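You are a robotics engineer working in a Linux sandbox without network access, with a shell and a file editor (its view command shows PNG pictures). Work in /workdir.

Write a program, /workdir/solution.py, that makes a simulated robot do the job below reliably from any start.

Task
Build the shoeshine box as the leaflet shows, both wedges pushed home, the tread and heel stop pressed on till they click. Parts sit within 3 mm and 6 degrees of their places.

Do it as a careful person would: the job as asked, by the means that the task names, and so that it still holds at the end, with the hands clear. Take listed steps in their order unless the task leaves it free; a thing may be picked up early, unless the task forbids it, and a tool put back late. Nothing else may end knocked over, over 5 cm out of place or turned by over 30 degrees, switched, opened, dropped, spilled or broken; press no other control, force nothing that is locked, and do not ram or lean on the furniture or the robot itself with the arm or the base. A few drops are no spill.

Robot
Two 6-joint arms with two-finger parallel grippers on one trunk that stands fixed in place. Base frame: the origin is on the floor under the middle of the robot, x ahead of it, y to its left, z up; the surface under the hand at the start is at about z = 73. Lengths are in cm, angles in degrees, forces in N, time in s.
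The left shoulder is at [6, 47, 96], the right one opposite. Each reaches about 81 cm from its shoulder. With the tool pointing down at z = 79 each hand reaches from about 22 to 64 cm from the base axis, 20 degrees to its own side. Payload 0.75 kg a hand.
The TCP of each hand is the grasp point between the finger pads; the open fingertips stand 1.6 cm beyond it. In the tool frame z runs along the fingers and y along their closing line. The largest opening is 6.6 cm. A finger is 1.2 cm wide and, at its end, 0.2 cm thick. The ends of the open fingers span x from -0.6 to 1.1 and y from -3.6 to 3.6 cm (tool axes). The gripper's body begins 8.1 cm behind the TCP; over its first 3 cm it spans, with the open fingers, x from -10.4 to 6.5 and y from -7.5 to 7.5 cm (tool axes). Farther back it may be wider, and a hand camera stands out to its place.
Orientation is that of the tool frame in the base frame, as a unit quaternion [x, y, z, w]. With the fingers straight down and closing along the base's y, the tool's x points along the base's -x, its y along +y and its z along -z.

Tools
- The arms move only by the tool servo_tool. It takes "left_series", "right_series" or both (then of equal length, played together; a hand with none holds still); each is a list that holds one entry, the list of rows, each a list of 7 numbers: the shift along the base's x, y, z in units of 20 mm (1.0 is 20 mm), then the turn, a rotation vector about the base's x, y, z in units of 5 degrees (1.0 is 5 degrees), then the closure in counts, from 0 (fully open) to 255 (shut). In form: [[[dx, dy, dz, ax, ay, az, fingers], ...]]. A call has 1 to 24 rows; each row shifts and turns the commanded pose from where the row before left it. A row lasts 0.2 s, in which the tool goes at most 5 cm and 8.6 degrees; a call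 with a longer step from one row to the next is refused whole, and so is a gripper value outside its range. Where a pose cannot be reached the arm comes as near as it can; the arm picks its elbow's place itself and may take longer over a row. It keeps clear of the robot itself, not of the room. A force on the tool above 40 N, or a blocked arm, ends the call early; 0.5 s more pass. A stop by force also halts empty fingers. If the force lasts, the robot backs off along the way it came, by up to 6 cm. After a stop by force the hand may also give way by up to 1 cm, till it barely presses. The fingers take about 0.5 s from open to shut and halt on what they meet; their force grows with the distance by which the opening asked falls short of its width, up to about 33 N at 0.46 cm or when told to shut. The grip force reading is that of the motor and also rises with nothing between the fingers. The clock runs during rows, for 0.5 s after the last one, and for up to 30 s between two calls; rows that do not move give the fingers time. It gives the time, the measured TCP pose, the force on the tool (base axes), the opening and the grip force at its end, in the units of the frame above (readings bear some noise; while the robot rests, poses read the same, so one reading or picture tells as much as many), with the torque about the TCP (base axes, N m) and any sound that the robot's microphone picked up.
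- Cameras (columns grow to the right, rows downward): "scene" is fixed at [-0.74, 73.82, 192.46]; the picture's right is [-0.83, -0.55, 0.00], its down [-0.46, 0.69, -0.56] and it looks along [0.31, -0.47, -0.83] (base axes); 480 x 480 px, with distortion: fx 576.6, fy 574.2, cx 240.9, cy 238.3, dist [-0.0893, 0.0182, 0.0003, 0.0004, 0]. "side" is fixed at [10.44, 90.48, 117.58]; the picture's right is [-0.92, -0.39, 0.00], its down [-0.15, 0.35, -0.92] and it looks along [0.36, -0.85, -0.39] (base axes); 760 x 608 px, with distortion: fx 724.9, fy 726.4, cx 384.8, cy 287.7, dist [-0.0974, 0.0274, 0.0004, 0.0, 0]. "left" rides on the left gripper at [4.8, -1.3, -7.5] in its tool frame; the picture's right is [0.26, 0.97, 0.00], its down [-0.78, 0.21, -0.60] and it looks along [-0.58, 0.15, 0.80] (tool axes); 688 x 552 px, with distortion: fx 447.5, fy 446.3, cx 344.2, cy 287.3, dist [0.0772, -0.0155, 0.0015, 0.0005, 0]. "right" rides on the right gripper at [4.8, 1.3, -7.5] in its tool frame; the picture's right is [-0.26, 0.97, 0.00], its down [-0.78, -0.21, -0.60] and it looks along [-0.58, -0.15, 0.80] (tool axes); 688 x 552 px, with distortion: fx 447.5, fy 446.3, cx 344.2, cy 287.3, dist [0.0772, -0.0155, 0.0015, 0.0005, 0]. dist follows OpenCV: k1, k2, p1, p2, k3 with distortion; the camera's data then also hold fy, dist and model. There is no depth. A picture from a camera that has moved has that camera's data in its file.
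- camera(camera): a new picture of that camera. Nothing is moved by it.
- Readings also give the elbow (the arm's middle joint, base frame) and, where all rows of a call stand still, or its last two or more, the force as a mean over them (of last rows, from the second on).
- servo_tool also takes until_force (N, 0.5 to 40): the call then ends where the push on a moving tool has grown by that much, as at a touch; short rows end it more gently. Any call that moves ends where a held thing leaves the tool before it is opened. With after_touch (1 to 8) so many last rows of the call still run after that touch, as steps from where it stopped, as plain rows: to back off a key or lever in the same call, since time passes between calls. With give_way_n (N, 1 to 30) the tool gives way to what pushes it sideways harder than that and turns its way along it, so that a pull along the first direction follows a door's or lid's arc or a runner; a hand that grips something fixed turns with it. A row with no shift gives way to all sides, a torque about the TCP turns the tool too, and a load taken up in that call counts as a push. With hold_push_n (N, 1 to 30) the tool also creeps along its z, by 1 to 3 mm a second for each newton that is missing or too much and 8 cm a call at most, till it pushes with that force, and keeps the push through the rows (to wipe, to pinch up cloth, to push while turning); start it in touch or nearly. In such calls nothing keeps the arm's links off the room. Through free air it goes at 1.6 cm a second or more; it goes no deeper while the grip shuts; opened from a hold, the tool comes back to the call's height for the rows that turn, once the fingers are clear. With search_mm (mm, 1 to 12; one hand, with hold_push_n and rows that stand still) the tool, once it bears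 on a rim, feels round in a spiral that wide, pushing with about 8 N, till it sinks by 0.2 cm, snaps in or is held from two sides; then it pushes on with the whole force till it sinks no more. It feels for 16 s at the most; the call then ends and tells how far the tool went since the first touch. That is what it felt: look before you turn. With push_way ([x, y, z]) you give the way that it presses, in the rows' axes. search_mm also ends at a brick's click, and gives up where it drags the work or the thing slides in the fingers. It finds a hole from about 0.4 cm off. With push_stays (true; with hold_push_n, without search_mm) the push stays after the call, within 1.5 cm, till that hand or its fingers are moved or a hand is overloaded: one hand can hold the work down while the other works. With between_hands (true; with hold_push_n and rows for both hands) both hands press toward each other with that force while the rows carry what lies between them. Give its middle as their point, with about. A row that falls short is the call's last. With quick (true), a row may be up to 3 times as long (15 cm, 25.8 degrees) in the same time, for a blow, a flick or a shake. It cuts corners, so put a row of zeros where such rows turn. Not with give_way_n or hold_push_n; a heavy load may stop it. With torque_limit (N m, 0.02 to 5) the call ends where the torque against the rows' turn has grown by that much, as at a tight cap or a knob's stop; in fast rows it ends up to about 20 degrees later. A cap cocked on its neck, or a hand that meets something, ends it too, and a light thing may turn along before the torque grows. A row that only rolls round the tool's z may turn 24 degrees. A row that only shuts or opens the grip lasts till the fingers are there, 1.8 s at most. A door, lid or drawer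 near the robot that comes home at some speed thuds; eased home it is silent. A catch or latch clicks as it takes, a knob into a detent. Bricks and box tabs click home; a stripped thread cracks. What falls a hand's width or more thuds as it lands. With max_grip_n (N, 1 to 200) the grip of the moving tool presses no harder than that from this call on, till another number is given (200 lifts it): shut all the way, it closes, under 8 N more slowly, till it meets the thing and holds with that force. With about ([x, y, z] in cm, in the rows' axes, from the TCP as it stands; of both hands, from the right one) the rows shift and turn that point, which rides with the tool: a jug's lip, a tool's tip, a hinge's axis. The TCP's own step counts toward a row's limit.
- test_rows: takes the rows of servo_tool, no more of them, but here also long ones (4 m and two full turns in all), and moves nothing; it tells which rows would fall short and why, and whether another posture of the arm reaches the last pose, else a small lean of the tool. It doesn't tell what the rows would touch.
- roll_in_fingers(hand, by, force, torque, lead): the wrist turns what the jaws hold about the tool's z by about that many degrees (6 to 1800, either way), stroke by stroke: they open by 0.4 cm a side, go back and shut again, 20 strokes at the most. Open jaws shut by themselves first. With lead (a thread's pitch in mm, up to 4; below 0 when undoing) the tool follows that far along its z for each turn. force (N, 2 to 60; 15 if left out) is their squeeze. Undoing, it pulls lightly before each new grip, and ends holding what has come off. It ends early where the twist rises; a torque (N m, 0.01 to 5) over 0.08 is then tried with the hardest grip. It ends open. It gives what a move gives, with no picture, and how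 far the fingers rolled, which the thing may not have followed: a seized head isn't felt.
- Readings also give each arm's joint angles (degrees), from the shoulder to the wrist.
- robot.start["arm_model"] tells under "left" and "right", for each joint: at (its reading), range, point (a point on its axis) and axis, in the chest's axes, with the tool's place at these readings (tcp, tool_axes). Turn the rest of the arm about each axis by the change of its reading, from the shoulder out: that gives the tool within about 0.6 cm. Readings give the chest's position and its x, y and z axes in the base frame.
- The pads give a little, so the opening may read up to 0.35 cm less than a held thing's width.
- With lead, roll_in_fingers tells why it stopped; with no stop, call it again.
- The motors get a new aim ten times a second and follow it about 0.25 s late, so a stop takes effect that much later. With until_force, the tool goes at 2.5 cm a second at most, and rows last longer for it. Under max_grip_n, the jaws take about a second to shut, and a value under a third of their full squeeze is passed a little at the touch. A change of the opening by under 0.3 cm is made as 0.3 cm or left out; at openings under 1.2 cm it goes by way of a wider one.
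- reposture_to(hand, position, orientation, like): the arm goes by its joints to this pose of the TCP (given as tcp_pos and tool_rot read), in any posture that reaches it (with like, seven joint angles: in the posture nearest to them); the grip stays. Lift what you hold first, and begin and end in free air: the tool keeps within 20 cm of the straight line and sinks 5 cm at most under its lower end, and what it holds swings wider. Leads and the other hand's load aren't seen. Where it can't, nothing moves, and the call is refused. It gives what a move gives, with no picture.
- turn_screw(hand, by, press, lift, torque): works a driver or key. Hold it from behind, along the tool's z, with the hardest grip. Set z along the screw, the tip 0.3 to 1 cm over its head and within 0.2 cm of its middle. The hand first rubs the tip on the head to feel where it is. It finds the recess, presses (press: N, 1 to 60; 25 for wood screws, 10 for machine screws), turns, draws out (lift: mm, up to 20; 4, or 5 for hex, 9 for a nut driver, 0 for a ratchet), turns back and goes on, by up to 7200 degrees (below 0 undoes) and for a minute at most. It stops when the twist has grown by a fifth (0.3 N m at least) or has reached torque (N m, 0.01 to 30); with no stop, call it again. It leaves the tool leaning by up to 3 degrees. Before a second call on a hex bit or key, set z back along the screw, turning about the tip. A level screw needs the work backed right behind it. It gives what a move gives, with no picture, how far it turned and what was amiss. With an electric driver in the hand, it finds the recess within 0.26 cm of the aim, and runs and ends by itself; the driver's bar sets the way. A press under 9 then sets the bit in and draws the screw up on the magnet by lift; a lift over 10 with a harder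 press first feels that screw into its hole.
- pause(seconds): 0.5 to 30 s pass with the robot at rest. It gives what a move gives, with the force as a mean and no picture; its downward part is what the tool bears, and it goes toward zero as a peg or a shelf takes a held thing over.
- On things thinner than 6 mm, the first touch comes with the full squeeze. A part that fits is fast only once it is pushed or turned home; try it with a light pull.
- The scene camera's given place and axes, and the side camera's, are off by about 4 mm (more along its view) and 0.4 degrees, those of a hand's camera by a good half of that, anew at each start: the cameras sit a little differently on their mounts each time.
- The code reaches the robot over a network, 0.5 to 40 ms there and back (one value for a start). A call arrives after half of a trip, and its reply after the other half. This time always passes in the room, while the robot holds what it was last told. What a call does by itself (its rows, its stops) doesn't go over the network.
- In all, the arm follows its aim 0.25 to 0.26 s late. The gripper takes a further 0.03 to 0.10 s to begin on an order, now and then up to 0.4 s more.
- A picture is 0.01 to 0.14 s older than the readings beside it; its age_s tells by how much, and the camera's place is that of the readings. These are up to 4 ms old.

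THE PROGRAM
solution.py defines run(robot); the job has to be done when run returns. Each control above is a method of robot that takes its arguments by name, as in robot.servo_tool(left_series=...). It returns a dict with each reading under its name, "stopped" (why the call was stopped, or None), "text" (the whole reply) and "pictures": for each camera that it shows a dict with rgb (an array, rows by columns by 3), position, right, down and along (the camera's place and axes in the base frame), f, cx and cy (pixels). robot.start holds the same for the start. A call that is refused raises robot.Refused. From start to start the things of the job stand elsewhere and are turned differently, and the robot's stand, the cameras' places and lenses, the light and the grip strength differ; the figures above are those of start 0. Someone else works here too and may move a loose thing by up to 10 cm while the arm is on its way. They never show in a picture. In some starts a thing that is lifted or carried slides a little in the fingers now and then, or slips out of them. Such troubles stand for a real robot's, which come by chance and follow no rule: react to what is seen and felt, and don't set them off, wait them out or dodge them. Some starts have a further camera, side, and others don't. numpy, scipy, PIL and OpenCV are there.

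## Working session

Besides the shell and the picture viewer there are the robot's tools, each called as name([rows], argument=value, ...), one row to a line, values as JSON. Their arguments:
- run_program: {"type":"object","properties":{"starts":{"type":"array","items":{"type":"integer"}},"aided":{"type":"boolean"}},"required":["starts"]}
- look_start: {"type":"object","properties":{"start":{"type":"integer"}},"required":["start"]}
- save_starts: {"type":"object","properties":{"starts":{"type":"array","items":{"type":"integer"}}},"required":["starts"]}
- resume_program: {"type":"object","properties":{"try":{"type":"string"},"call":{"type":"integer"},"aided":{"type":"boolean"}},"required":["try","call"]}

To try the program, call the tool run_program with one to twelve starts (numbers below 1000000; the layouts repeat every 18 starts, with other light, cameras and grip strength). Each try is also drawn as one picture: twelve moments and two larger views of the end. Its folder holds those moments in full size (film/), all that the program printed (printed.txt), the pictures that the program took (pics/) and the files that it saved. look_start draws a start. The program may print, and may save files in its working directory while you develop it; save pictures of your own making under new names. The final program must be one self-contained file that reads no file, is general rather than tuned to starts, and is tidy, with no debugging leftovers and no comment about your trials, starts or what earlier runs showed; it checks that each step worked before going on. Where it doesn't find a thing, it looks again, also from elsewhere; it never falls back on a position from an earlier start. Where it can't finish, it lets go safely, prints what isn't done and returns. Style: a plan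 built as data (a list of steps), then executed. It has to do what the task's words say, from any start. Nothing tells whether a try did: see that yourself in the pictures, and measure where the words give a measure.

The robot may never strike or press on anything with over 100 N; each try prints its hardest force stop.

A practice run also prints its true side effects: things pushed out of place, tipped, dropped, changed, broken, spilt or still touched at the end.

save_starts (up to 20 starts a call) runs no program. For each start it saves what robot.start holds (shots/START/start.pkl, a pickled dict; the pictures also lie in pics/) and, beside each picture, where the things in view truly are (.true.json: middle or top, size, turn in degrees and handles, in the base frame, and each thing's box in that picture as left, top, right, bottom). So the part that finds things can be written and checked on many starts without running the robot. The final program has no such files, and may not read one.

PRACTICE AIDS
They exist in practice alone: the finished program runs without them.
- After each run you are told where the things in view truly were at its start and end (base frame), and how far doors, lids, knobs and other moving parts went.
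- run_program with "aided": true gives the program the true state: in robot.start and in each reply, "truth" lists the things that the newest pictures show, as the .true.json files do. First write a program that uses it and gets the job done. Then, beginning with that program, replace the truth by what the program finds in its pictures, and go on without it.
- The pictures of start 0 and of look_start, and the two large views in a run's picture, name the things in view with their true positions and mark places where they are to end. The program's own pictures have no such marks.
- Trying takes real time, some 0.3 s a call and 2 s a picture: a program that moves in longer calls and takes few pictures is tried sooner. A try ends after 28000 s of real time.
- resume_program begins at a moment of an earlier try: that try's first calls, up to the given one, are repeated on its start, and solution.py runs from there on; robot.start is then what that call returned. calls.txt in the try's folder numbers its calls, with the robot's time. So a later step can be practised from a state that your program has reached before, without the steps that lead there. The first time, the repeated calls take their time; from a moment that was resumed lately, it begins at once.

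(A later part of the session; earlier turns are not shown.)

```bash
cd /workdir; cp -r src /tmp/src_prewrap; cat > /tmp/wrap.py <<'EOF'
"""wrap lines >120 at the best break point inside brackets (visual indent)"""
import glob, tokenize, io, ast, re
def wrap_file(f):
    while True:
        s=open(f).read(); lines=s.split('\n')
        toks=list(tokenize.generate_tokens(io.StringIO(s).readline))
        todo=[i for i,l in enumerate(lines) if len(l)>120 and 'note(' not in l and (f,l) not in SKIP]
        if not todo: return
        i=todo[0]; stack=[]; cands=[]
        for k,t in enumerate(toks):
            if t.start[0]>i+1: break
            if t.start[0]==i+1 and stack and t.start[1]>len(lines[i])-len(lines[i].lstrip()):
                prev=toks[k-1]; w=None
                if t.type==tokenize.NAME and t.string=='for': w=0
                elif t.type==tokenize.NAME and t.string in('if','and','or'): w=1
                elif prev.string==',' and t.string not in ')]}': w=2
                elif t.type==tokenize.OP and t.string in('+','|','&') and lines[i][t.end[1]]==' ': w=3
                if w is not None:
                    col=stack[-1][1]+1
                    if stack[-1][2]: col=len(lines[i])-len(lines[i].lstrip())
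                    rest=len(lines[i])-t.start[1]
                    if t.start[1]<=121 and col+rest<=120: cands.append((len(stack)*10+w+ (col>60)*25,-t.start[1],col))
            if t.type==tokenize.OP and t.string in '([{': stack.append((t.start[0],t.start[1],toks[k+1].type==tokenize.NL))
            if t.type==tokenize.OP and t.string in ')]}': stack.pop()
        if not cands: SKIP.add((f,lines[i])); print('MANUAL',f[-18:],lines[i]); continue
        _,c,col=min(cands); c=-c
        new=[lines[i][:c].rstrip(),' '*col+lines[i][c:]]
        print('\n'.join(new))
        t='\n'.join(lines[:i]+new+lines[i+1:]); assert ast.dump(ast.parse(t))==ast.dump(ast.parse(s)); open(f,'w').write(t)
SKIP=set()
for f in sorted(glob.glob('/workdir/src/*.py')): wrap_file(f)
EOF
python /tmp/wrap.py
```

```text
< truncated: earlier output is in /tmp/bash_jobs.1000/707d800c1f50/stdout >
.55), "tan": (42, 67, 0.22, 0.85), "brass": (66, 95, 0.3, 9),
        
HUES = {"red": (-12, 17, 0.25, 9), "brown": (15, 43, 0.09, 0.55), "tan": (42, 67, 0.22, 0.85), "brass": (66, 95, 0.3, 9),
        
HUES = {"red": (-12, 17, 0.25, 9), "brown": (15, 43, 0.09, 0.55), "tan": (42, 67, 0.22, 0.85), "brass": (66, 95, 0.3, 9),
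        
HUES = {"red": (-12, 17, 0.25, 9), "brown": (15, 43, 0.09, 0.55), "tan": (42, 67, 0.22, 0.85), "brass": (66, 95, 0.3, 9),
        
HUES = {"red": (-12, 17, 0.25, 9), "brown": (15, 43, 0.09, 0.55), "tan": (42, 67, 0.22, 0.85), "brass": (66, 95, 0.3, 9),
        
HUES = {"red": (-12, 17, 0.25, 9), "brown": (15, 43, 0.09, 0.55), "tan": (42, 67, 0.22, 0.85), "brass": (66, 95, 0.3, 9),
        
HUES = {"red": (-12, 17, 0.25, 9), "brown": (15, 43, 0.09, 0.55), "tan": (42, 67, 0.22, 0.85), "brass": (66, 95, 0.3, 9),
        
HUES = {"red": (-12, 17, 0.25, 9), "brown": (15, 43, 0.09, 0.55), "tan": (42, 67, 0.22, 0.85), "brass": (66, 95, 0.3, 9),
        
HUES = {"red": (-12, 17, 0.25, 9), "brown": (15, 43, 0.09, 0.55), "tan": (42, 67, 0.22, 0.85), "brass": (66, 95, 0.3, 9),
        
HUES = {"red": (-12, 17, 0.25, 9), "brown": (15, 43, 0.09, 0.55), "tan": (42, 67, 0.22, 0.85), "brass": (66, 95, 0.3, 9),
        
HUES = {"red": (-12, 17, 0.25, 9), "brown": (15, 43, 0.09, 0.55), "tan": (42, 67, 0.22, 0.85), "brass": (66, 95, 0.3, 9),
        
HUES = {"red": (-12, 17, 0.25, 9), "brown": (15, 43, 0.09, 0.55), "tan": (42, 67, 0.22, 0.85), "brass": (66, 95, 0.3, 9),
        
HUES = {"red": (-12, 17, 0.25, 9), "brown": (15, 43, 0.09, 0.55), "tan": (42, 67, 0.22, 0.85), "brass": (66, 95, 0.3, 9),
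        
HUES = {"red": (-12, 17, 0.25, 9), "brown": (15, 43, 0.09, 0.55), "tan": (42, 67, 0.22, 0.85), "brass": (66, 95, 0.3, 9),
        
HUES = {"red": (-12, 17, 0.25, 9), "brown": (15, 43, 0.09, 0.55), "tan": (42, 67, 0.22, 0.85), "brass": (66, 95, 0.3, 9),
        
HUES = {"red": (-12, 17, 0.25, 9), "brown": (15, 43, 0.09, 0.55), "tan": (42, 67, 0.22, 0.85), "brass": (66, 95, 0.3, 9),
        
HUES = {"red": (-12, 17, 0.25, 9), "brown": (15, 43, 0.09, 0.55), "tan": (42, 67, 0.22, 0.85), "brass": (66, 95, 0.3, 9),
        
HUES = {"red": (-12, 17, 0.25, 9), "brown": (15, 43, 0.09, 0.55), "tan": (42, 67, 0.22, 0.85), "brass": (66, 95, 0.3, 9),
        
HUES = {"red": (-12, 17, 0.25, 9), "brown": (15, 43, 0.09, 0.55), "tan": (42, 67, 0.22, 0.85), "brass": (66, 95, 0.3, 9),
        
HUES = {"red": (-12, 17, 0.25, 9), "brown": (15, 43, 0.09, 0.55), "tan": (42, 67, 0.22, 0.85), "brass": (66, 95, 0.3, 9),
        
HUES = {"red": (-12, 17, 0.25, 9), "brown": (15, 43, 0.09, 0.55), "tan": (42, 67, 0.22, 0.85), "brass": (66, 95, 0.3, 9),
        
HUES = {"red": (-12, 17, 0.25, 9), "brown": (15, 43, 0.09, 0.55), "tan": (42, 67, 0.22, 0.85), "brass": (66, 95, 0.3, 9),
        
HUES = {"red": (-12, 17, 0.25, 9), "brown": (15, 43, 0.09, 0.55), "tan": (42, 67, 0.22, 0.85), "brass": (66, 95, 0.3, 9),
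        
HUES = {"red": (-12, 17, 0.25, 9), "brown": (15, 43, 0.09, 0.55), "tan": (42, 67, 0.22, 0.85), "brass": (66, 95, 0.3, 9),
        
HUES = {"red": (-12, 17, 0.25, 9), "brown": (15, 43, 0.09, 0.55), "tan": (42, 67, 0.22, 0.85), "brass": (66, 95, 0.3, 9),
        
HUES = {"red": (-12, 17, 0.25, 9), "brown": (15, 43, 0.09, 0.55), "tan": (42, 67, 0.22, 0.85), "brass": (66, 95, 0.3, 9),
        
HUES = {"red": (-12, 17, 0.25, 9), "brown": (15, 43, 0.09, 0.55), "tan": (42, 67, 0.22, 0.85), "brass": (66, 95, 0.3, 9),
        
HUES = {"red": (-12, 17, 0.25, 9), "brown": (15, 43, 0.09, 0.55), "tan": (42, 67, 0.22, 0.85), "brass": (66, 95, 0.3, 9),
        
HUES = {"red": (-12, 17, 0.25, 9), "brown": (15, 43, 0.09, 0.55), "tan": (42, 67, 0.22, 0.85), "brass": (66, 95, 0.3, 9),
        
HUES = {"red": (-12, 17, 0.25, 9), "brown": (15, 43, 0.09, 0.55), "tan": (42, 67, 0.22, 0.85), "brass": (66, 95, 0.3, 9),
        
HUES = {"red": (-12, 17, 0.25, 9), "brown": (15, 43, 0.09, 0.55), "tan": (42, 67, 0.22, 0.85), "brass": (66, 95, 0.3, 9),
        
Still running in the background as job /tmp/bash_jobs.1000/707d800c1f50 (pid 12760).
```

```bash
cd /workdir; kill -- -$(cat /tmp/bash_jobs.1000/707d800c1f50/pid); sleep 1; cp /tmp/src_prewrap/*.py src/; sed -i "s/if t.start\[0\]==i+1 and stack and/if t.start[0]==i+1 and t.type!=tokenize.NL and stack and/" /tmp/wrap.py; timeout 100 python /tmp/wrap.py | head -200
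```

```text
        cv2.fillPoly(solid, [np.round((loop - self.corner) / GRAIN * 16).astype(np.int32) for loop in loops], 1,
                     shift=4)
    Prism([disc(3.0, sides=32)], 0, 0.5, sharp=(True, False)),
    Prism([disc(3.0, sides=32)], 2.9, 3.4, sharp=(False, True))],
                               Prism([oblong(2.7, 2.7, -4.5, -4)], 1.4, 2.4),
                               Prism([oblong(1.9, 1.6, 5.5, -4)], 1.4, 2.4)],
        good = mutual & (1 - first < 0.6 * (1 - alike.max(1))) & (np.linalg.norm(ground_i - ground_j[best],
                                                                                 axis=1) < 18)
    pixels = rows[:, 12] * np.linalg.norm(across,
                                          axis=1) * view.matrix[0, 0] / np.linalg.norm(points - view.eye, axis=1)
            found = [(g, *outline(view, thing, things, most)) for g, group in enumerate(groups)
                     for thing in group.things]
            return self.match(rest + tries @ lever.T, width,
                              rows)[1] @ weight - 0.01 * weight.sum() * (tries ** 2).sum(1)
            tries = tries + np.linalg.solve(normal,
                                            (np.einsum("tni,tn->ti", weighted, miss) - tries)[..., None])[..., 0]
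HUES = {"red": (-12, 17, 0.25, 9), "brown": (15, 43, 0.09, 0.55), "tan": (42, 67, 0.22, 0.85),
        "brass": (66, 95, 0.3, 9),
        return band(saturation, -1, 0.15, 0.05) * band(light - np.percentile(light[::4, ::4], 70), *SHADES[colour],
                                                       0.15)
MANUAL /src/25_finding.py             places = MAP_CORNER[:2] + CELL * random.choice(cells, 8000) - (turns @ random.choice(inside, 8000)[..., None])[:, :2, 0]
        twists = random.normal(0, step,
                               (len(poses), 60, 6)) * (1, 1, 0.5 * free, 0.7 * free / size, 0.7 * free / size, 1 / size)
    origins = [thing.middle
               for thing in [*(hint or wrong)[:1], *(t for t in known if t.kind is TRAY and kind in SMALL_KINDS)]]
    + grasps(Y, 0.9, spaced((0, -6.5, 6.5), 6.15, 0.4), gap=0.45, cost=2)
    + laid_over(0.45, by_strips(1.84, 13.08, 1.8, 0.35)),
    HEEL: nipping(X, 4.0, (0, 0, 0.8), 0.3) + nipping(X, 4.0, (0, 0, 0.85), 0.0, 2)
    + nipping(Y, 1.4, (0, 0, 0.7), 0.45, 1)
                  for lean in (0, 15, 30, 45) for a in range(0, 360, 20 if lean else 360)
                  for roll in range(0, 360, 20)])
    cost[(lean > 75)
         | ((tools[..., 2, :3] @ LOW_SPOTS[:, :3].T - LOW_SPOTS[:, 3]).min(-1) + tools[..., 2, 3] < TABLE)] = np.inf
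        cost[kept] += np.where(gap > 0.04, 12 * np.maximum(0.35 - gap, 0),
                               np.inf) + 10 * crowding(arm, q[0][kept], open_to[kept])
MANUAL src/40_planning.py     """The cost and the pose with which shut fingertips best come along a way to touch a part at a point, and shift it."""
        gap = np.minimum(scene.room(arm, q[:2, some], 0.0, scene.things),
                         scene.room(arm, q[2:, some], 0.0, scene.but(part))).min(0)
            total = costs[some] + np.where(gap > 0.15, 12 * np.maximum(0.35 - gap, 0),
                                           np.inf) + 10 * crowding(arm, q[1, some], 0.0)
    grid = np.array(list(itertools.product(range(0, 360, 20), (12, 27, 43, 60, 78), distances, range(0, 360, 30))),
                    float)
        kept[kept] = scene.gaps(placed(arm.linkage.forward(q[kept]), specks(FINGER_SKIN * (1, 0, 1))),
                                scene.things) > 1.5
        if not (self.go(arm, goal, 1, elbow_room if free else 1.0)
                or (free and self.go(other, PARK) and self.go(arm, goal, 1))):
                self.scene.things += find(views, self.table, lying_ways(kind), self.scene.things,
                                          kind in PART_KINDS) or []
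            arm = min((a for a in self.arms if not a.held),
                      key=lambda a: np.linalg.norm(a.linkage.shoulder - thing.middle))
    rests = np.array([[kind.resting(turn(Y, y) @ turn(X, roll + x)), kind.resting(turn(X, roll))]
                      for roll, x, y, _ in ways])
MANUAL /55_making_room.py     """For each place, what it costs to bring a part from there to the pose of a leg, by way of up to two more places."""
        return np.array([transfer_costs(shop, arm, kind, pose, [3 * Z], leg[2] + [Thing(kind, pose)])[0]
                         for pose in poses])
    costs = hold_costs(scene, arm, held, poses,
                       [])[:, 0] + cramped + np.linalg.norm(poses[:, :3, 3] - part.middle, axis=1) / 10
MANUAL /55_making_room.py         if gap_between(moved, solid) > min(0.5, gap_between([part], solid) - 0.1) and firm(moved[-1].middle) > min(2, firm(part.middle) - 0.4):
            hit = [other
                   for other in small if gap_between(moved, [other]) < min(0.5, gap_between([part], [other]) - 0.1)]
            after = max(taking_cost(shop, there, solid + [other for other in small if other not in hit])
                        for there in (short, moved[-1]))
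    rig.follow(arm, np.vstack([rig.line(arm, pressed, 0.3), rig.line(arm, shifted(pressed, stroke), 0.3, pressed)]),
               dwell=2)
    return min(transfer_costs(shop, arm, part.kind, part.pose, [LIFT * Z], around + [part])[0].min()
               for arm in shop.arms)
    cost, pose, arm = min(((*best_poke(shop.scene, arm, rack, cheek, way, shift), arm) for arm in shop.arms),
                          key=cheapness)
    for angle, early in itertools.product((swing, swing - 180 * np.sign(swing))[:1 + (abs(swing) > 70)],
                                          (0.5, 0.1, 0.9)):
        ways.append(at(*(start[:2, 3] + moved[:, None] * (site - start)[:2, 3]).T, TABLE,
                       heading(start) + turned * angle))
        first = hold_costs(shop.scene, arm, STRIP_GRASPS, way[:1], [],
                           things)[0] + [grasp.cost for grasp in STRIP_GRASPS]
        along = np.maximum.accumulate(hold_costs(shop.scene, arm, choices, way[::2], [],
                                                 things)) + [g.cost for g in choices]
    lanes = [Thing(BRIDGE, at(max(27.3, shop.scene.surroundings.edge + 3.3), y, TABLE, 90))
             for y in site[1, 3] + np.arange(-12, 13)]
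               + sum(part.kind.reach / 2
                     for part in shop.loose(*SMALL_KINDS, FOOTREST) if gap_between([part], [lane]) < 1))
    floor, surroundings, solid = shop.needed(FLOOR)[0], shop.scene.surroundings, shop.scene.of(RACK, TRAY, SIDE,
                                                                                               DIVIDER, END)
    loose = [(part.kind, part.skin[::len(part.kind.skin) // 40 + 1])
             for part in shop.loose(*SMALL_KINDS, BRIDGE, FOOTREST)]
        costs = (((x - 38) / 2.7) ** 2 + ((y - 2.5) / 2.7) ** 2 + ((yaw - 91) / 5) ** 2
                 + max(0.8 * (x - 43) - y, 0) ** 2
                costs = costs + crowded * (2.5 + 40 * np.maximum(nearest - 9.7 - points[..., 0].min((1, 2)), 0)
                                           + 40 * (x < nearest))
            if taking_cost(shop, part,
                           foreseen(shop, part)[2]) > min(taking_cost(shop, part, shop.scene.but(part)), 30) + 3:
    if shop.reserved[-1].kind is BRIDGE and (bridge not in cleared
                                             or table_plan(shop.reserved[1:-1])(bridge.skin).min() < 0.1):
                if all(arm.held is not part
                       for arm in shop.arms) and apart(pose, goal)[1] < 10 and sits(kind, beside(kind, pose, goal)):
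MANUAL src/65_pressing.py     """Takes a wedge in each hand and pushes them toward each other till they bind, so that the box stays where it is."""
    return Step(name, do,
                lambda shop: sum(part.home for part in shop.built(*kinds)) == sum(kind.count for kind in kinds))
```

```bash
cd /workdir; cp /tmp/src_prewrap/*.py src/; cat src/20_vision.py; sed -n '10,40p;135,192p' src/10_parts.py
```

```text
# ---------------------------------------------------------------- pictures

VIEW_SPREAD = np.array([0.03] * 3 + [0.08] * 3)
STAND = Thing(PLATFORM, frame())


class View:
    """One picture of a hand camera, with the joint readings and openings of both arms."""

    def __init__(self, side, picture, readings, calibration):
        self.side, self.readings, self.rgb = side, readings, picture["rgb"]
        self.matrix = np.array([[picture["f"], 0, picture["cx"]], [0, picture["fy"], picture["cy"]], [0, 0, 1]])
        self.dist = np.array(picture["dist"], float)
        axes = Rotation.from_matrix(np.c_[picture["right"], picture["down"], picture["along"]]).as_matrix()
        self.mount = inverse(Linkage(side).forward(readings[side][0])) @ frame(axes, picture["position"])
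        self.drift = {}
        self.calibrate(calibration)

    def imagined(self, readings, calibration):
        """The view that this camera would have at other readings."""
        view = copy.copy(self)
        view.readings, view.drift = readings, {}
        view.calibrate(calibration)
        return view

    def calibrate(self, calibration):
        self.arms = {side: Posture(calibration[side], *reading) for side, reading in self.readings.items()}
        self.pose = self.arms[self.side].tool @ self.mount @ calibration[self.side].lens

    @property
    def eye(self):
        return self.pose[:3, 3]

    def levers(self):
        """How the camera shifts and turns with the faults of both arms."""
        arm = self.arms[self.side]
        return np.hstack([arm.linkage.levers(arm.q, self.pose) * (side == self.side) for side in SIDES])

    def project(self, points):
        """Pixels, and whether they lie in the picture."""
        p = carry(inverse(self.pose), points)
        x, y = (np.clip(p[..., k] / np.maximum(p[..., 2], 0.1), -1.3, 1.3) for k in (0, 1))
        k1, k2, p1, p2, k3 = self.dist
        r = x * x + y * y
        gain = 1 + r * (k1 + r * (k2 + r * k3))
        u = self.matrix[0, 0] * (x * gain + 2 * p1 * x * y + p2 * (r + 2 * x * x)) + self.matrix[0, 2]
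        v = self.matrix[1, 1] * (y * gain + p1 * (r + 2 * y * y) + 2 * p2 * x * y) + self.matrix[1, 2]
        rows, columns = self.rgb.shape[:2]
        return np.stack([u, v], -1), (p[..., 2] > 2) & (u > 3) & (u < columns - 4) & (v > 3) & (v < rows - 4)

    def rays(self, pixels):
        flat = cv2.undistortPoints(np.array(pixels, float)[:, None], self.matrix, self.dist)[:, 0]
        return np.c_[flat, np.ones(len(flat))]

    def shows(self, points, things=()):
        """Which points are in the picture and hidden neither by the robot nor by the things."""
        shown = self.project(points)[1]
        for side, arm in self.arms.items():
            shown[shown] = ~arm.hides(self.eye, points[shown], side == self.side)
        for thing in [STAND, *things]:
            rays, centre = points[shown] - self.eye, thing.middle - self.eye
            near = shown.copy()
            near[shown] = np.linalg.norm(np.cross(unit(rays), centre), axis=1) < thing.kind.reach
            back = inverse(thing.pose)
            for prism in thing.kind.prisms if near.any() else ():
                shown[near] &= ~prism.hides(carry(back, self.eye), carry(back, points[near]))
        return shown

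    @cached_property
    def open_pixels(self):
        """A mask of the picture that leaves out the robot."""
        rows, columns = self.rgb.shape[:2]
        grid = np.stack(np.meshgrid(np.arange(4, columns, 8), np.arange(4, rows, 8)), -1)
        points = carry(self.pose, self.rays(grid.reshape(-1, 2)) * 200)
        hidden = STAND.kind.prisms[0].hides(self.eye, points)
        for side, arm in self.arms.items():
            hidden |= arm.hides(self.eye, points, side == self.side)
        hidden = cv2.dilate(hidden.reshape(grid.shape[:2]).astype(np.uint8), np.ones((3, 3)))
        return cv2.resize(1 - hidden, (columns, rows), interpolation=cv2.INTER_NEAREST)


def sample(image, pixels):
    pixels = np.asarray(pixels, np.float32)
    flat = pixels.reshape(-1, pixels.shape[-2], 2)
    values = cv2.remap(image, flat, None, cv2.INTER_LINEAR, borderMode=cv2.BORDER_REPLICATE)
    return values.reshape(pixels.shape[:-1] + image.shape[2:])


def linkages(faults):
    return {side: Linkage(side, fault) for side, fault in zip(SIDES, np.reshape(faults, (2, -1)))}


def matched_spots(views):
    """Rows of two views' numbers and their rays to a spot that both show."""
    finder, spots = cv2.SIFT_create(1200, contrastThreshold=0.008, edgeThreshold=8), []
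    for view in views:
        grey = cv2.GaussianBlur(cv2.cvtColor(view.rgb, cv2.COLOR_RGB2GRAY), (0, 0), 0.8)
        keys, marks = finder.detectAndCompute(grey, view.open_pixels)
        rays = view.rays([np.array(key.pt) - 0.25 for key in keys])
        ways = rays @ view.pose[:3, :3].T
        ground = view.eye + ways * ((TABLE - view.eye[2]) / np.minimum(ways[:, 2:], -0.05))
        spots.append((rays, np.sqrt(marks / marks.sum(1, keepdims=True)), ground))
    pairs = []
    for i, j in itertools.combinations(range(len(views)), 2):
        (rays_i, marks_i, ground_i), (rays_j, marks_j, ground_j) = spots[i], spots[j]
        if np.linalg.norm(np.median(ground_i, 0) - np.median(ground_j, 0)) > 40:
            continue
        alike = marks_i @ marks_j.T
        own, best = np.arange(len(alike)), alike.argmax(1)
        first, mutual = alike[own, best], alike.argmax(0)[best] == own
        alike[own, best] = 0
        good = mutual & (1 - first < 0.6 * (1 - alike.max(1))) & (np.linalg.norm(ground_i - ground_j[best], axis=1) < 18)
        pairs += [np.r_[i, j, rays_i[k], rays_j[best[k]]] for k in own[good][np.argsort(-first[good])][:60]]
    if len(pairs) < 100:
        raise Trouble("the pictures have too little in common")
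    return np.array(pairs)


def meetings(poses, pairs):
    """Where the rays of matched spots meet, by what angle they miss each other, and the sine of their angle."""
    first, second = pairs[:, :2].T.astype(int)
    a, b = (np.einsum("nij,nj->ni", poses[k, :3, :3], pairs[:, c:c + 3]) for k, c in ((first, 2), (second, 5)))
    base = poses[second, :3, 3] - poses[first, :3, 3]
    across_a, across_b, normal = np.cross(base, b), np.cross(base, a), np.cross(a, b)
    points = poses[first, :3, 3] + a * ((across_a * normal).sum(1) / (normal ** 2).sum(1))[:, None]
    miss = (a * across_a).sum(1) / np.sqrt((across_a ** 2 + across_b ** 2).sum(1))
    return points, miss, np.linalg.norm(np.cross(unit(a), unit(b)), axis=1)


def calibrate_by_texture(views, pairs):
    """The linkages of both arms that make the rays to matched spots meet."""
    left = np.array([view.side == "left" for view in views])[:, None, None]
    q, mounts = np.array([view.readings[view.side][0] for view in views]), np.array([view.mount for view in views])

    def misses(faults, scale):
        poses = np.where(left, *(linkage.forward(q) @ mounts @ linkage.lens for linkage in linkages(faults).values()))
        miss = views[0].matrix[0, 0] * meetings(poses, pairs)[1]
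        return np.r_[0.5 * np.sign(miss) * np.sqrt(np.log1p((miss / scale) ** 2)), faults]

    faults = np.zeros(2 * len(FAULTS))
    for scale in (12, 3, 1):
        faults = least_squares(misses, faults, args=(scale,), max_nfev=8).x
    return linkages(faults)


# ---------------------------------------------------------------- fitting shapes to edges

PEAKS = 4


def spread(pose=frame(), shift=(0.1, 0.1, 0.1), tilt=(0.5, 0.5, 0.5)):
    """A matrix that maps six unit errors to a twist, with the given sizes along the axes of a pose."""
    return np.kron(np.eye(2), pose[:3, :3]) * np.r_[shift, tilt]


def lying(shift, yaw, lift=0.05, tilt=0.2):
    return spread(frame(), (shift, shift, lift), (tilt, tilt, yaw))


@dataclass(eq=False)
class Group:
    """Things that are fitted as one rigid body. The fit fills in how well the pictures bear them out."""
    things: list
    spread: np.ndarray
    pivot: np.ndarray = None
    support: float = 0.0
    seen: float = 0.0


def outline(view, thing, things, most):
    """Points of the thing's edges that the view shows, their directions, and their weights."""
    if thing in view.drift:
        then = Thing(thing.kind, view.drift[thing] @ thing.pose)
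        thing, things = then, [then if other is thing else other for other in things]
    rows = thing.kind.edges
    eye = carry(inverse(thing.pose), view.eye)
    sight = unit(eye - rows[:, :3])
    facing = np.stack([(rows[:, k:k + 3] * sight).sum(1) for k in (6, 9)])
    rim = (facing[0] > 0) != (facing[1] > 0)
    kept = rim | ((rows[:, 14] > 0) & (facing.min(0) > 0.1))
    rows, sight, rim = rows[kept], sight[kept], rim[kept]
    outward, across = unit(rows[:, 6:9] + rows[:, 9:12]), np.cross(rows[:, 3:6], sight)
    across_unit = unit(across) * np.sign((across * outward).sum(1, keepdims=True))
    points = carry(thing.pose, rows[:, :3] + across_unit * rows[:, 13:14])
    pixels = rows[:, 12] * np.linalg.norm(across, axis=1) * view.matrix[0, 0] / np.linalg.norm(points - view.eye, axis=1)
    probes = points + 0.04 * outward @ thing.pose[:3, :3].T
    shown = np.flatnonzero(view.shows(probes, things) & (probes[:, 2] > TABLE - 0.1))
    stride = len(shown) // most + 1
    shown = shown[::stride]
    weight = np.minimum(pixels[shown] * stride / 4, 1) * np.where(rim[shown], 1, 0.5)
    return points[shown], rows[shown, 3:6] @ thing.pose[:3, :3].T, weight


def edge_peaks(image, pixels, normals, width):
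    """Offsets along each normal of the strongest edges that run across it, and their strengths from 0 to 1."""
    steps = np.arange(-width - 1, width + 1.1, 0.5)
    tangents = normals[:, ::-1] * (1, -1)
    line = pixels[:, None] + steps[:, None] * normals[:, None]
    left, middle, right = (sample(image, line + k * tangents[:, None]) for k in (-1.2, 0, 1.2))
    profile = (left + middle + right) / 3
    across = ((profile[:, 2:] - profile[:, :-2]) ** 2).sum(-1)
    along = ((left - right)[:, 1:-1] ** 2).sum(-1) / 2.4 ** 2
    slope = np.sqrt(across)
    before, here, after = slope[:, :-2], slope[:, 1:-1], slope[:, 2:]
    clean = np.maximum(across - 5 * along - 3, 0)[:, 1:-1] ** 0.5
    strength = np.where((here > before) & (here >= after), clean / (clean + 5), 0)
    offset = steps[2:-2] + 0.25 * (after - before) / np.maximum(2 * here - before - after, 1e-6)
    order = np.argsort(-strength, 1)[:, :PEAKS]
    strength = np.take_along_axis(strength, order, 1)
    return np.where(strength > 0, np.take_along_axis(offset, order, 1), 99), strength


class Evidence:
    """For edge points of the groups in all views: where edges lie near them, and how the unknowns move them."""

    def __init__(self, views, groups, things, view_spreads, width, most):
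        columns = 6 * (len(groups) + len(views))
        parts = []
        for v, view in enumerate(views):
            found = [(g, *outline(view, thing, things, most)) for g, group in enumerate(groups) for thing in group.things]
            owner = np.concatenate([np.full(len(f[1]), f[0]) for f in found])
            points, ways, weight = (np.concatenate([f[k] for f in found]) for k in (1, 2, 3))
            if len(points) == 0:
                continue
            pixels = view.project(points)[0]
            flow = np.stack([view.project(points + 0.01 * axis)[0] - pixels for axis in (X, Y, Z)], -1) * 100
            normals = unit(np.einsum("nij,nj->ni", flow, ways))[:, ::-1] * (1, -1)
            pull = np.einsum("ni,nij->nj", normals, flow)
            pivots = np.array([group.pivot for group in groups])[owner]
            of_group, of_view = (np.c_[pull, np.radians(np.cross(points - p, pull))] for p in (pivots, view.eye))
            of_group = np.einsum("ni,nij->nj", of_group, np.array([group.spread for group in groups])[owner])
            image = cv2.GaussianBlur(view.rgb.astype(np.float32), (0, 0), 0.6)
            parts.append((owner, np.full(len(owner), len(groups) + v), of_group, -of_view @ view_spreads[v], weight,
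                          *edge_peaks(image, pixels, normals, width)))
        if not parts:
            parts = [(np.zeros(0, int),) * 2 + (np.zeros((0, 6)),) * 2 + (np.zeros(0),) + (np.zeros((0, PEAKS)),) * 2]
        self.group, self.view, self.of_group, self.of_view, self.weight, self.offset, self.strength = (
            np.concatenate(column) for column in zip(*parts))
        self.columns = columns

    def moved(self, x):
        return (self.of_group * x[self.group]).sum(1) + (self.of_view * x[self.view]).sum(1)

    def match(self, moved, blur, rows=slice(None)):
        """For each point, the miss to the edge that suits it best, and how well that one suits."""
        miss = self.offset[rows] - moved[..., None]
        suits = self.strength[rows] / (1 + (miss / blur) ** 2) ** 2
        best = suits.argmax(-1)[..., None]
        return np.take_along_axis(miss, best, -1)[..., 0], np.take_along_axis(suits, best, -1)[..., 0]

    def search(self, x, block, blur, random):
        """Tries many values for the six unknowns of one group or view, polishes the best and keeps the winner."""
        rows = np.flatnonzero((self.group == block) | (self.view == block))
        rows = rows[::len(rows) // 400 + 1]
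        if len(rows) < 8:
            return
        lever = np.where(self.group[rows, None] == block, self.of_group[rows], self.of_view[rows]).astype(np.float32)
        rest, weight = self.moved(x)[rows] - lever @ x[block], self.weight[rows]
        loose = np.linalg.norm(lever, axis=0) > 0.7 * np.sqrt(len(rows))
        if not loose.any():
            return

        def scores(tries, width):
            return self.match(rest + tries @ lever.T, width, rows)[1] @ weight - 0.01 * weight.sum() * (tries ** 2).sum(1)

        tries = np.vstack([x[block], np.where(loose, random.normal(0, 1.1, (60 * loose.sum() ** 2, 6)), x[block])])
        tries = np.vstack([tries[:1], tries[np.argsort(-scores(tries, 2 * blur))[:12]]])
        for width in blur * np.array([2, 2, 1.5, 1.5, 1, 1]):
            miss, suits = self.match(rest + tries @ lever.T, width, rows)
            weighted = (suits * weight / width ** 2)[..., None] * lever
            normal = np.swapaxes(weighted, 1, 2) @ lever + np.eye(6)
            tries = tries + np.linalg.solve(normal, (np.einsum("tni,tn->ti", weighted, miss) - tries)[..., None])[..., 0]
        x[block] = tries[scores(tries, blur).argmax()]

    def normal_equations(self, x, blur):
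        miss, suits = self.match(self.moved(x), blur)
        weight = suits * self.weight / blur ** 2 / 2
        normal, right = np.zeros((self.columns, self.columns)), np.zeros(self.columns)
        pair = self.group * self.columns + self.view
        for key in np.unique(pair):
            rows = pair == key
            index = np.r_[6 * (key // self.columns) + np.arange(6), 6 * (key % self.columns) + np.arange(6)]
            lever = np.c_[self.of_group[rows], self.of_view[rows]]
            normal[np.ix_(index, index)] += (lever.T * weight[rows]) @ lever
            right[index] += (lever.T * weight[rows]) @ miss[rows]
        return normal, right


def fit(views, groups, things, width=12, view_spread=1.0, calibration=None, most=200):
    """Moves the groups, and a little the cameras, till the things' edges lie on edges in the pictures.

    With a calibration, that one is refined as well.
    """
    random, count = np.random.default_rng(0), len(groups)
    view_spreads = [np.diag(VIEW_SPREAD * s) for s in np.broadcast_to(view_spread, len(views))]
    for group in groups:
        if group.pivot is None:
            group.pivot = np.mean([thing.middle for thing in group.things], 0)
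    prior = np.eye(6 * (count + len(views)))
    if calibration:
        levers = np.vstack([np.zeros((6 * count, 2 * len(FAULTS)))]
                           + [np.linalg.solve(scale, view.levers() / 2) for view, scale in zip(views, view_spreads)])
        prior = np.linalg.inv(prior + levers @ levers.T)
    total = np.zeros((count + len(views), 6))
    for reach, blurs in ((width, (2.5, 2, 1.5, 1.2, 1)), (4, (1.2, 1, 0.8, 0.8, 0.8))):
        evidence = Evidence(views, groups, things, view_spreads, reach, most)
        x = np.zeros_like(total)
        for block in [*range(len(x)), *range(count)] if reach > 4 else ():
            evidence.search(x, block, 1.2, random)
        for blur in blurs:
            normal, right = evidence.normal_equations(x, blur)
            x += np.linalg.solve(normal + prior, right - prior @ (total + x).ravel()).reshape(-1, 6)
        total += x
        for group, step in zip(groups, x):
            twist = group.spread @ step
            motion = nudged(frame(place=group.pivot), twist) @ frame(place=-group.pivot)
            group.pivot = group.pivot + twist[:3]
            for thing in group.things:
                thing.pose = motion @ thing.pose
        for view, scale, step in zip(views, view_spreads, x[count:]):
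            view.pose = nudged(view.pose, scale @ step)
    suits = evidence.match(evidence.moved(x), 1.5)[1]
    for g, group in enumerate(groups):
        weight = evidence.weight * (evidence.group == g)
        group.seen = weight.sum()
        group.support = weight @ np.minimum(suits * 1.5, 1) / max(group.seen, 1)
    if calibration:
        faults = np.concatenate([linkage.fault for linkage in calibration.values()])
        calibration.update(linkages(faults + levers.T @ prior @ total.ravel() / 2))


def grain(image):
    """For each pixel, the direction of the edge through it as a vector of twice its angle, short for a faint edge."""
    dx, dy = (cv2.Sobel(image, cv2.CV_32F, *order) / 8 for order in ((1, 0), (0, 1)))
    xx, yy, xy = (dx * dx).sum(-1), (dy * dy).sum(-1), (dx * dy).sum(-1)
    return np.dstack([yy - xx, -2 * xy]) / (xx + yy + 9)[..., None]


def scan(views, group, things, count=3):
    """The few best motions, of many within the group's spread, for bringing its outline onto edges."""
    random, shown = np.random.default_rng(0), []
    pivot = np.mean([thing.middle for thing in group.things], 0) if group.pivot is None else group.pivot
    for view in views:
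        lines = zip(*(outline(view, thing, things, 70 // len(group.things)) for thing in group.things))
        points, ways, weight = (np.concatenate(column) for column in lines)
        if len(points) > 3:
            edges = grain(cv2.GaussianBlur(view.rgb.astype(np.float32), (0, 0), 1)) * view.open_pixels[..., None]
            shown.append((view, points, ways, weight, edges, view.matrix[0, 0] / np.linalg.norm(view.eye - pivot)))
    if not shown:
        return []

    def scores(tries, blur):
        moves, total = motions(tries @ group.spread.T, pivot), 0
        for view, points, ways, weight, edges, scale in shown:
            pixels, inside = view.project(carry(moves, points))
            dx, dy = np.moveaxis(unit(view.project(carry(moves, points + 0.05 * ways))[0] - pixels), -1, 0)
            seen = sample(cv2.GaussianBlur(edges, (0, 0), blur * scale), pixels)
            total = total + ((seen[..., 0] * (dx * dx - dy * dy) + seen[..., 1] * 2 * dx * dy) * inside) @ weight
        return total

    sizes = np.linalg.norm(group.spread, axis=0) * np.repeat([1, np.radians(group.things[0].kind.reach)], 3)
    tries = random.uniform(-1, 1, (2500, 6))
    ranked, best = tries[np.argsort(-scores(tries, 0.28))], []
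    while len(ranked) and len(best) < 10:
        best.append(ranked[0])
        ranked = ranked[np.abs((ranked - ranked[0]) * sizes).max(1) > 0.7]
    for blur in (0.22, 0.15, 0.1, 0.08):
        steps = random.normal(0, 1, (len(best), 40, 6)) * np.minimum(blur / sizes, 0.3)
        tries = np.array(best)[:, None] + steps * (np.arange(40) > 0)[:, None]
        found = scores(tries.reshape(-1, 6), blur).reshape(len(best), -1)
        best, found = tries[np.arange(len(best)), found.argmax(1)], found.max(1)
    kept = []
    for k in np.argsort(-found):
        if found[k] > 0.6 * found.max() and all(np.abs((best[k] - other) * sizes).max() > 0.4 for other in kept):
            kept.append(best[k])
    return motions(np.reshape(kept[:count], (-1, 6)) @ group.spread.T, pivot)
    """Outlines (the first with the solid inside, the others holes) drawn out along z, with an optional round edge."""

    def __init__(self, loops, low, high, pose=frame(), radius=0.0, spacing=0.35, sharp=(True, True)):
        loops = [np.asarray(loop, float) for loop in loops]
        turning = [cv2.contourArea(loop.astype(np.float32), True) > 0 for loop in loops]
        self.loops = [loop if (k == 0) == turning[k] else loop[::-1] for k, loop in enumerate(loops)]
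        self.low, self.high, self.pose, self.radius, self.spacing, self.sharp = low, high, pose, radius, spacing, sharp
        self.starts = np.vstack(self.loops)
        self.ends = np.vstack([np.roll(loop, -1, 0) for loop in self.loops])
        self.box = np.array([np.r_[loops[0].min(0), low], np.r_[loops[0].max(0), high]])
        self.corner = self.box[0, :2] - HALO
        solid = np.zeros(((np.ptp(self.box, axis=0)[1::-1] + 2 * HALO) / GRAIN).astype(int), np.uint8)
        cv2.fillPoly(solid, [np.round((loop - self.corner) / GRAIN * 16).astype(np.int32) for loop in loops], 1, shift=4)
        outside, inside = (cv2.distanceTransform(m, cv2.DIST_L2, 5) for m in (1 - solid, solid))
        self.field = (outside - np.maximum(inside - 1, 0)) * GRAIN

    def edges(self):
        """Rows of point, direction, the two faces' normals, length, radius, and whether the edge is sharp."""
        rows = []

        def add(start, end, first, second, sharp):
            length = np.linalg.norm(end - start)
            count = max(1, round(length / self.spacing))
            rows.extend(np.r_[start + (end - start) * (k + 0.5) / count, unit(end - start), first, second,
                              length / count, self.radius, sharp and not self.radius] for k in range(count))

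        for loop in self.loops:
            steps = np.roll(loop, -1, 0) - loop
            normals = unit(np.c_[steps[:, 1], -steps[:, 0], np.zeros(len(loop))])
            for point, step, normal, before in zip(loop, steps, normals, np.roll(normals, 1, 0)):
                add(np.r_[point, self.high], np.r_[point + step, self.high], normal, Z, self.sharp[1])

FLOOR = Kind("floor", [Prism([oblong(28, 16), oblong(1.32, 7.15, 11.5), oblong(1.32, 7.15, -11.5)], 0, 1.7)], "brown")
END = Kind("end board", board(
    [(3.35, -1.2), (3.5, -1.05), (3.5, 0), (8, 0), (8, 7), *notch(6.2, 1.0, 7, -3.55), (4.75, 7),
     (2.75, 13.5), (1.5, 13.5), (1.5, 17.4), (1.2, 17.7)], 1.2, [oblong(1.1, 1.36, 0, 15.53)]), "tan", (0, 90), count=2)
SIDE = Kind("side board", board(
    [*notch(11.5, 1.32, 0, 3.5), (14, 0), (14, 7), *notch(3.8, 1.0, 7, -3.5)], 0.9), "red", (0, 90, 180), count=2)
DIVIDER = Kind("divider", board([*notch(6.2, 1.0, 0, 3.5), (8, 0), (8, 7)], 0.9), "tan", (0, 90, 180), count=2)
BRIDGE = Kind("bridge", [Prism(
    [mirrored([(15.7, -2.75), (16.5, -1.95), (16.5, 1.95), (15.7, 2.75)]), oblong(1.4, 3.15, 11.5),
     oblong(1.4, 3.15, -11.5), disc(1.32, 5), disc(1.32, -5)], 0, 1.4)], "brown", (0, 90), over=(0, 180))
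WEDGE = Kind("wedge", [Prism(
    [[(-2.8, 0), (2.8, 0), (2.8, 0.6), (2.65, 0.77), (-2.8, 1.55)]], -0.5, 0.5, UPRIGHT, spacing=0.15)],
    "red", (0, 90, -90, 180), (0,), count=2)
PILLAR = Kind("pillar", [
    peg(1.2, -1.1, 4.5), Prism([disc(2.48, sides=24)], 0.8, 2.6, spacing=0.2, sharp=(False, False)),
    Prism([disc(3.0, sides=32)], 0, 0.5, sharp=(True, False)), Prism([disc(3.0, sides=32)], 2.9, 3.4, sharp=(False, True))],
    "tan", (0, 90), range(0, 360, 15), (0, 180), 2)
FOOTREST = Kind("footrest", [Prism(
    [mirrored(SOLE, 1), disc(1.27, 5), disc(1.27, -5), disc(0.55, 2.8), disc(0.55, 7.2),
     disc(0.55, -7.6, 1.3), disc(0.55, -7.6, -1.3)], 0, 1.2)], "grey", turns=(0,), over=(0, 180))
TREAD = Kind("tread", [Prism([mirrored(TREAD_END)], 0, 0.7, spacing=0.2),
                       peg(0.5, -0.8, 0.2, 2.2), peg(0.5, -0.8, 0.2, -2.2)], "black", (0, 180))
HEEL = Kind("heel stop", [Prism([oblong(3.6, 1.0)], 0.2, 1.2, radius=0.2, spacing=0.15),
                          peg(0.5, -0.8, 0.2, 1.3), peg(0.5, -0.8, 0.2, -1.3)], "brass", (90, 180, 0))
SLOTS = list(zip((SIDE, SIDE, DIVIDER, DIVIDER, END, END), np.arange(-2.5, 3) * 5.4))
CHEEKS = [(y + side * (kind.half[1] + 0.45) + dy, z) for kind, y in SLOTS for side in (-1, 1)
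          for dy, z in ((-0.4, 0.8), (-0.4, 3.2), (0.4, 3.2), (0.4, 0.8))]
RACK = Kind("rack", [Prism([oblong(16, 31)], 0, 0.8),
                     Prism([[(-15, 0.4), *CHEEKS, (15, 0.4)]], -3, 3, frame(np.c_[Y, Z, X]))])
TRAY = Kind("fittings board", [Prism([oblong(20, 17), disc(1.32, -6, 5.5), disc(1.32, 2, 5.5)], 0, 1.4),
                               Prism([oblong(2.7, 2.7, -4.5, -4)], 1.4, 2.4), Prism([oblong(1.9, 1.6, 5.5, -4)], 1.4, 2.4)],
            "grey", turns=(0,))
PLATFORM = Kind("platform", [Prism([oblong(14, 120, 11.2)], 78.3, 83.3, spacing=20)])


@dataclass(eq=False)
class Thing:
    kind: Kind
    pose: np.ndarray
    seat: np.ndarray = None
    home: bool = False

    @property
    def middle(self):
        return carry(self.pose, self.kind.middle)

    def distance(self, points):
        return self.kind.distance(carry(inverse(self.pose), points))

    @property
    def skin(self):
        return carry(self.pose, self.kind.skin)


def stocked_rack():
    """The rack with the six boards that stand in it at first."""
    return [Thing(kind, at(0, y, 0.8) @ kind.resting(np.eye(3))) for kind, y in SLOTS] + [Thing(RACK, at(z=TABLE))]
```

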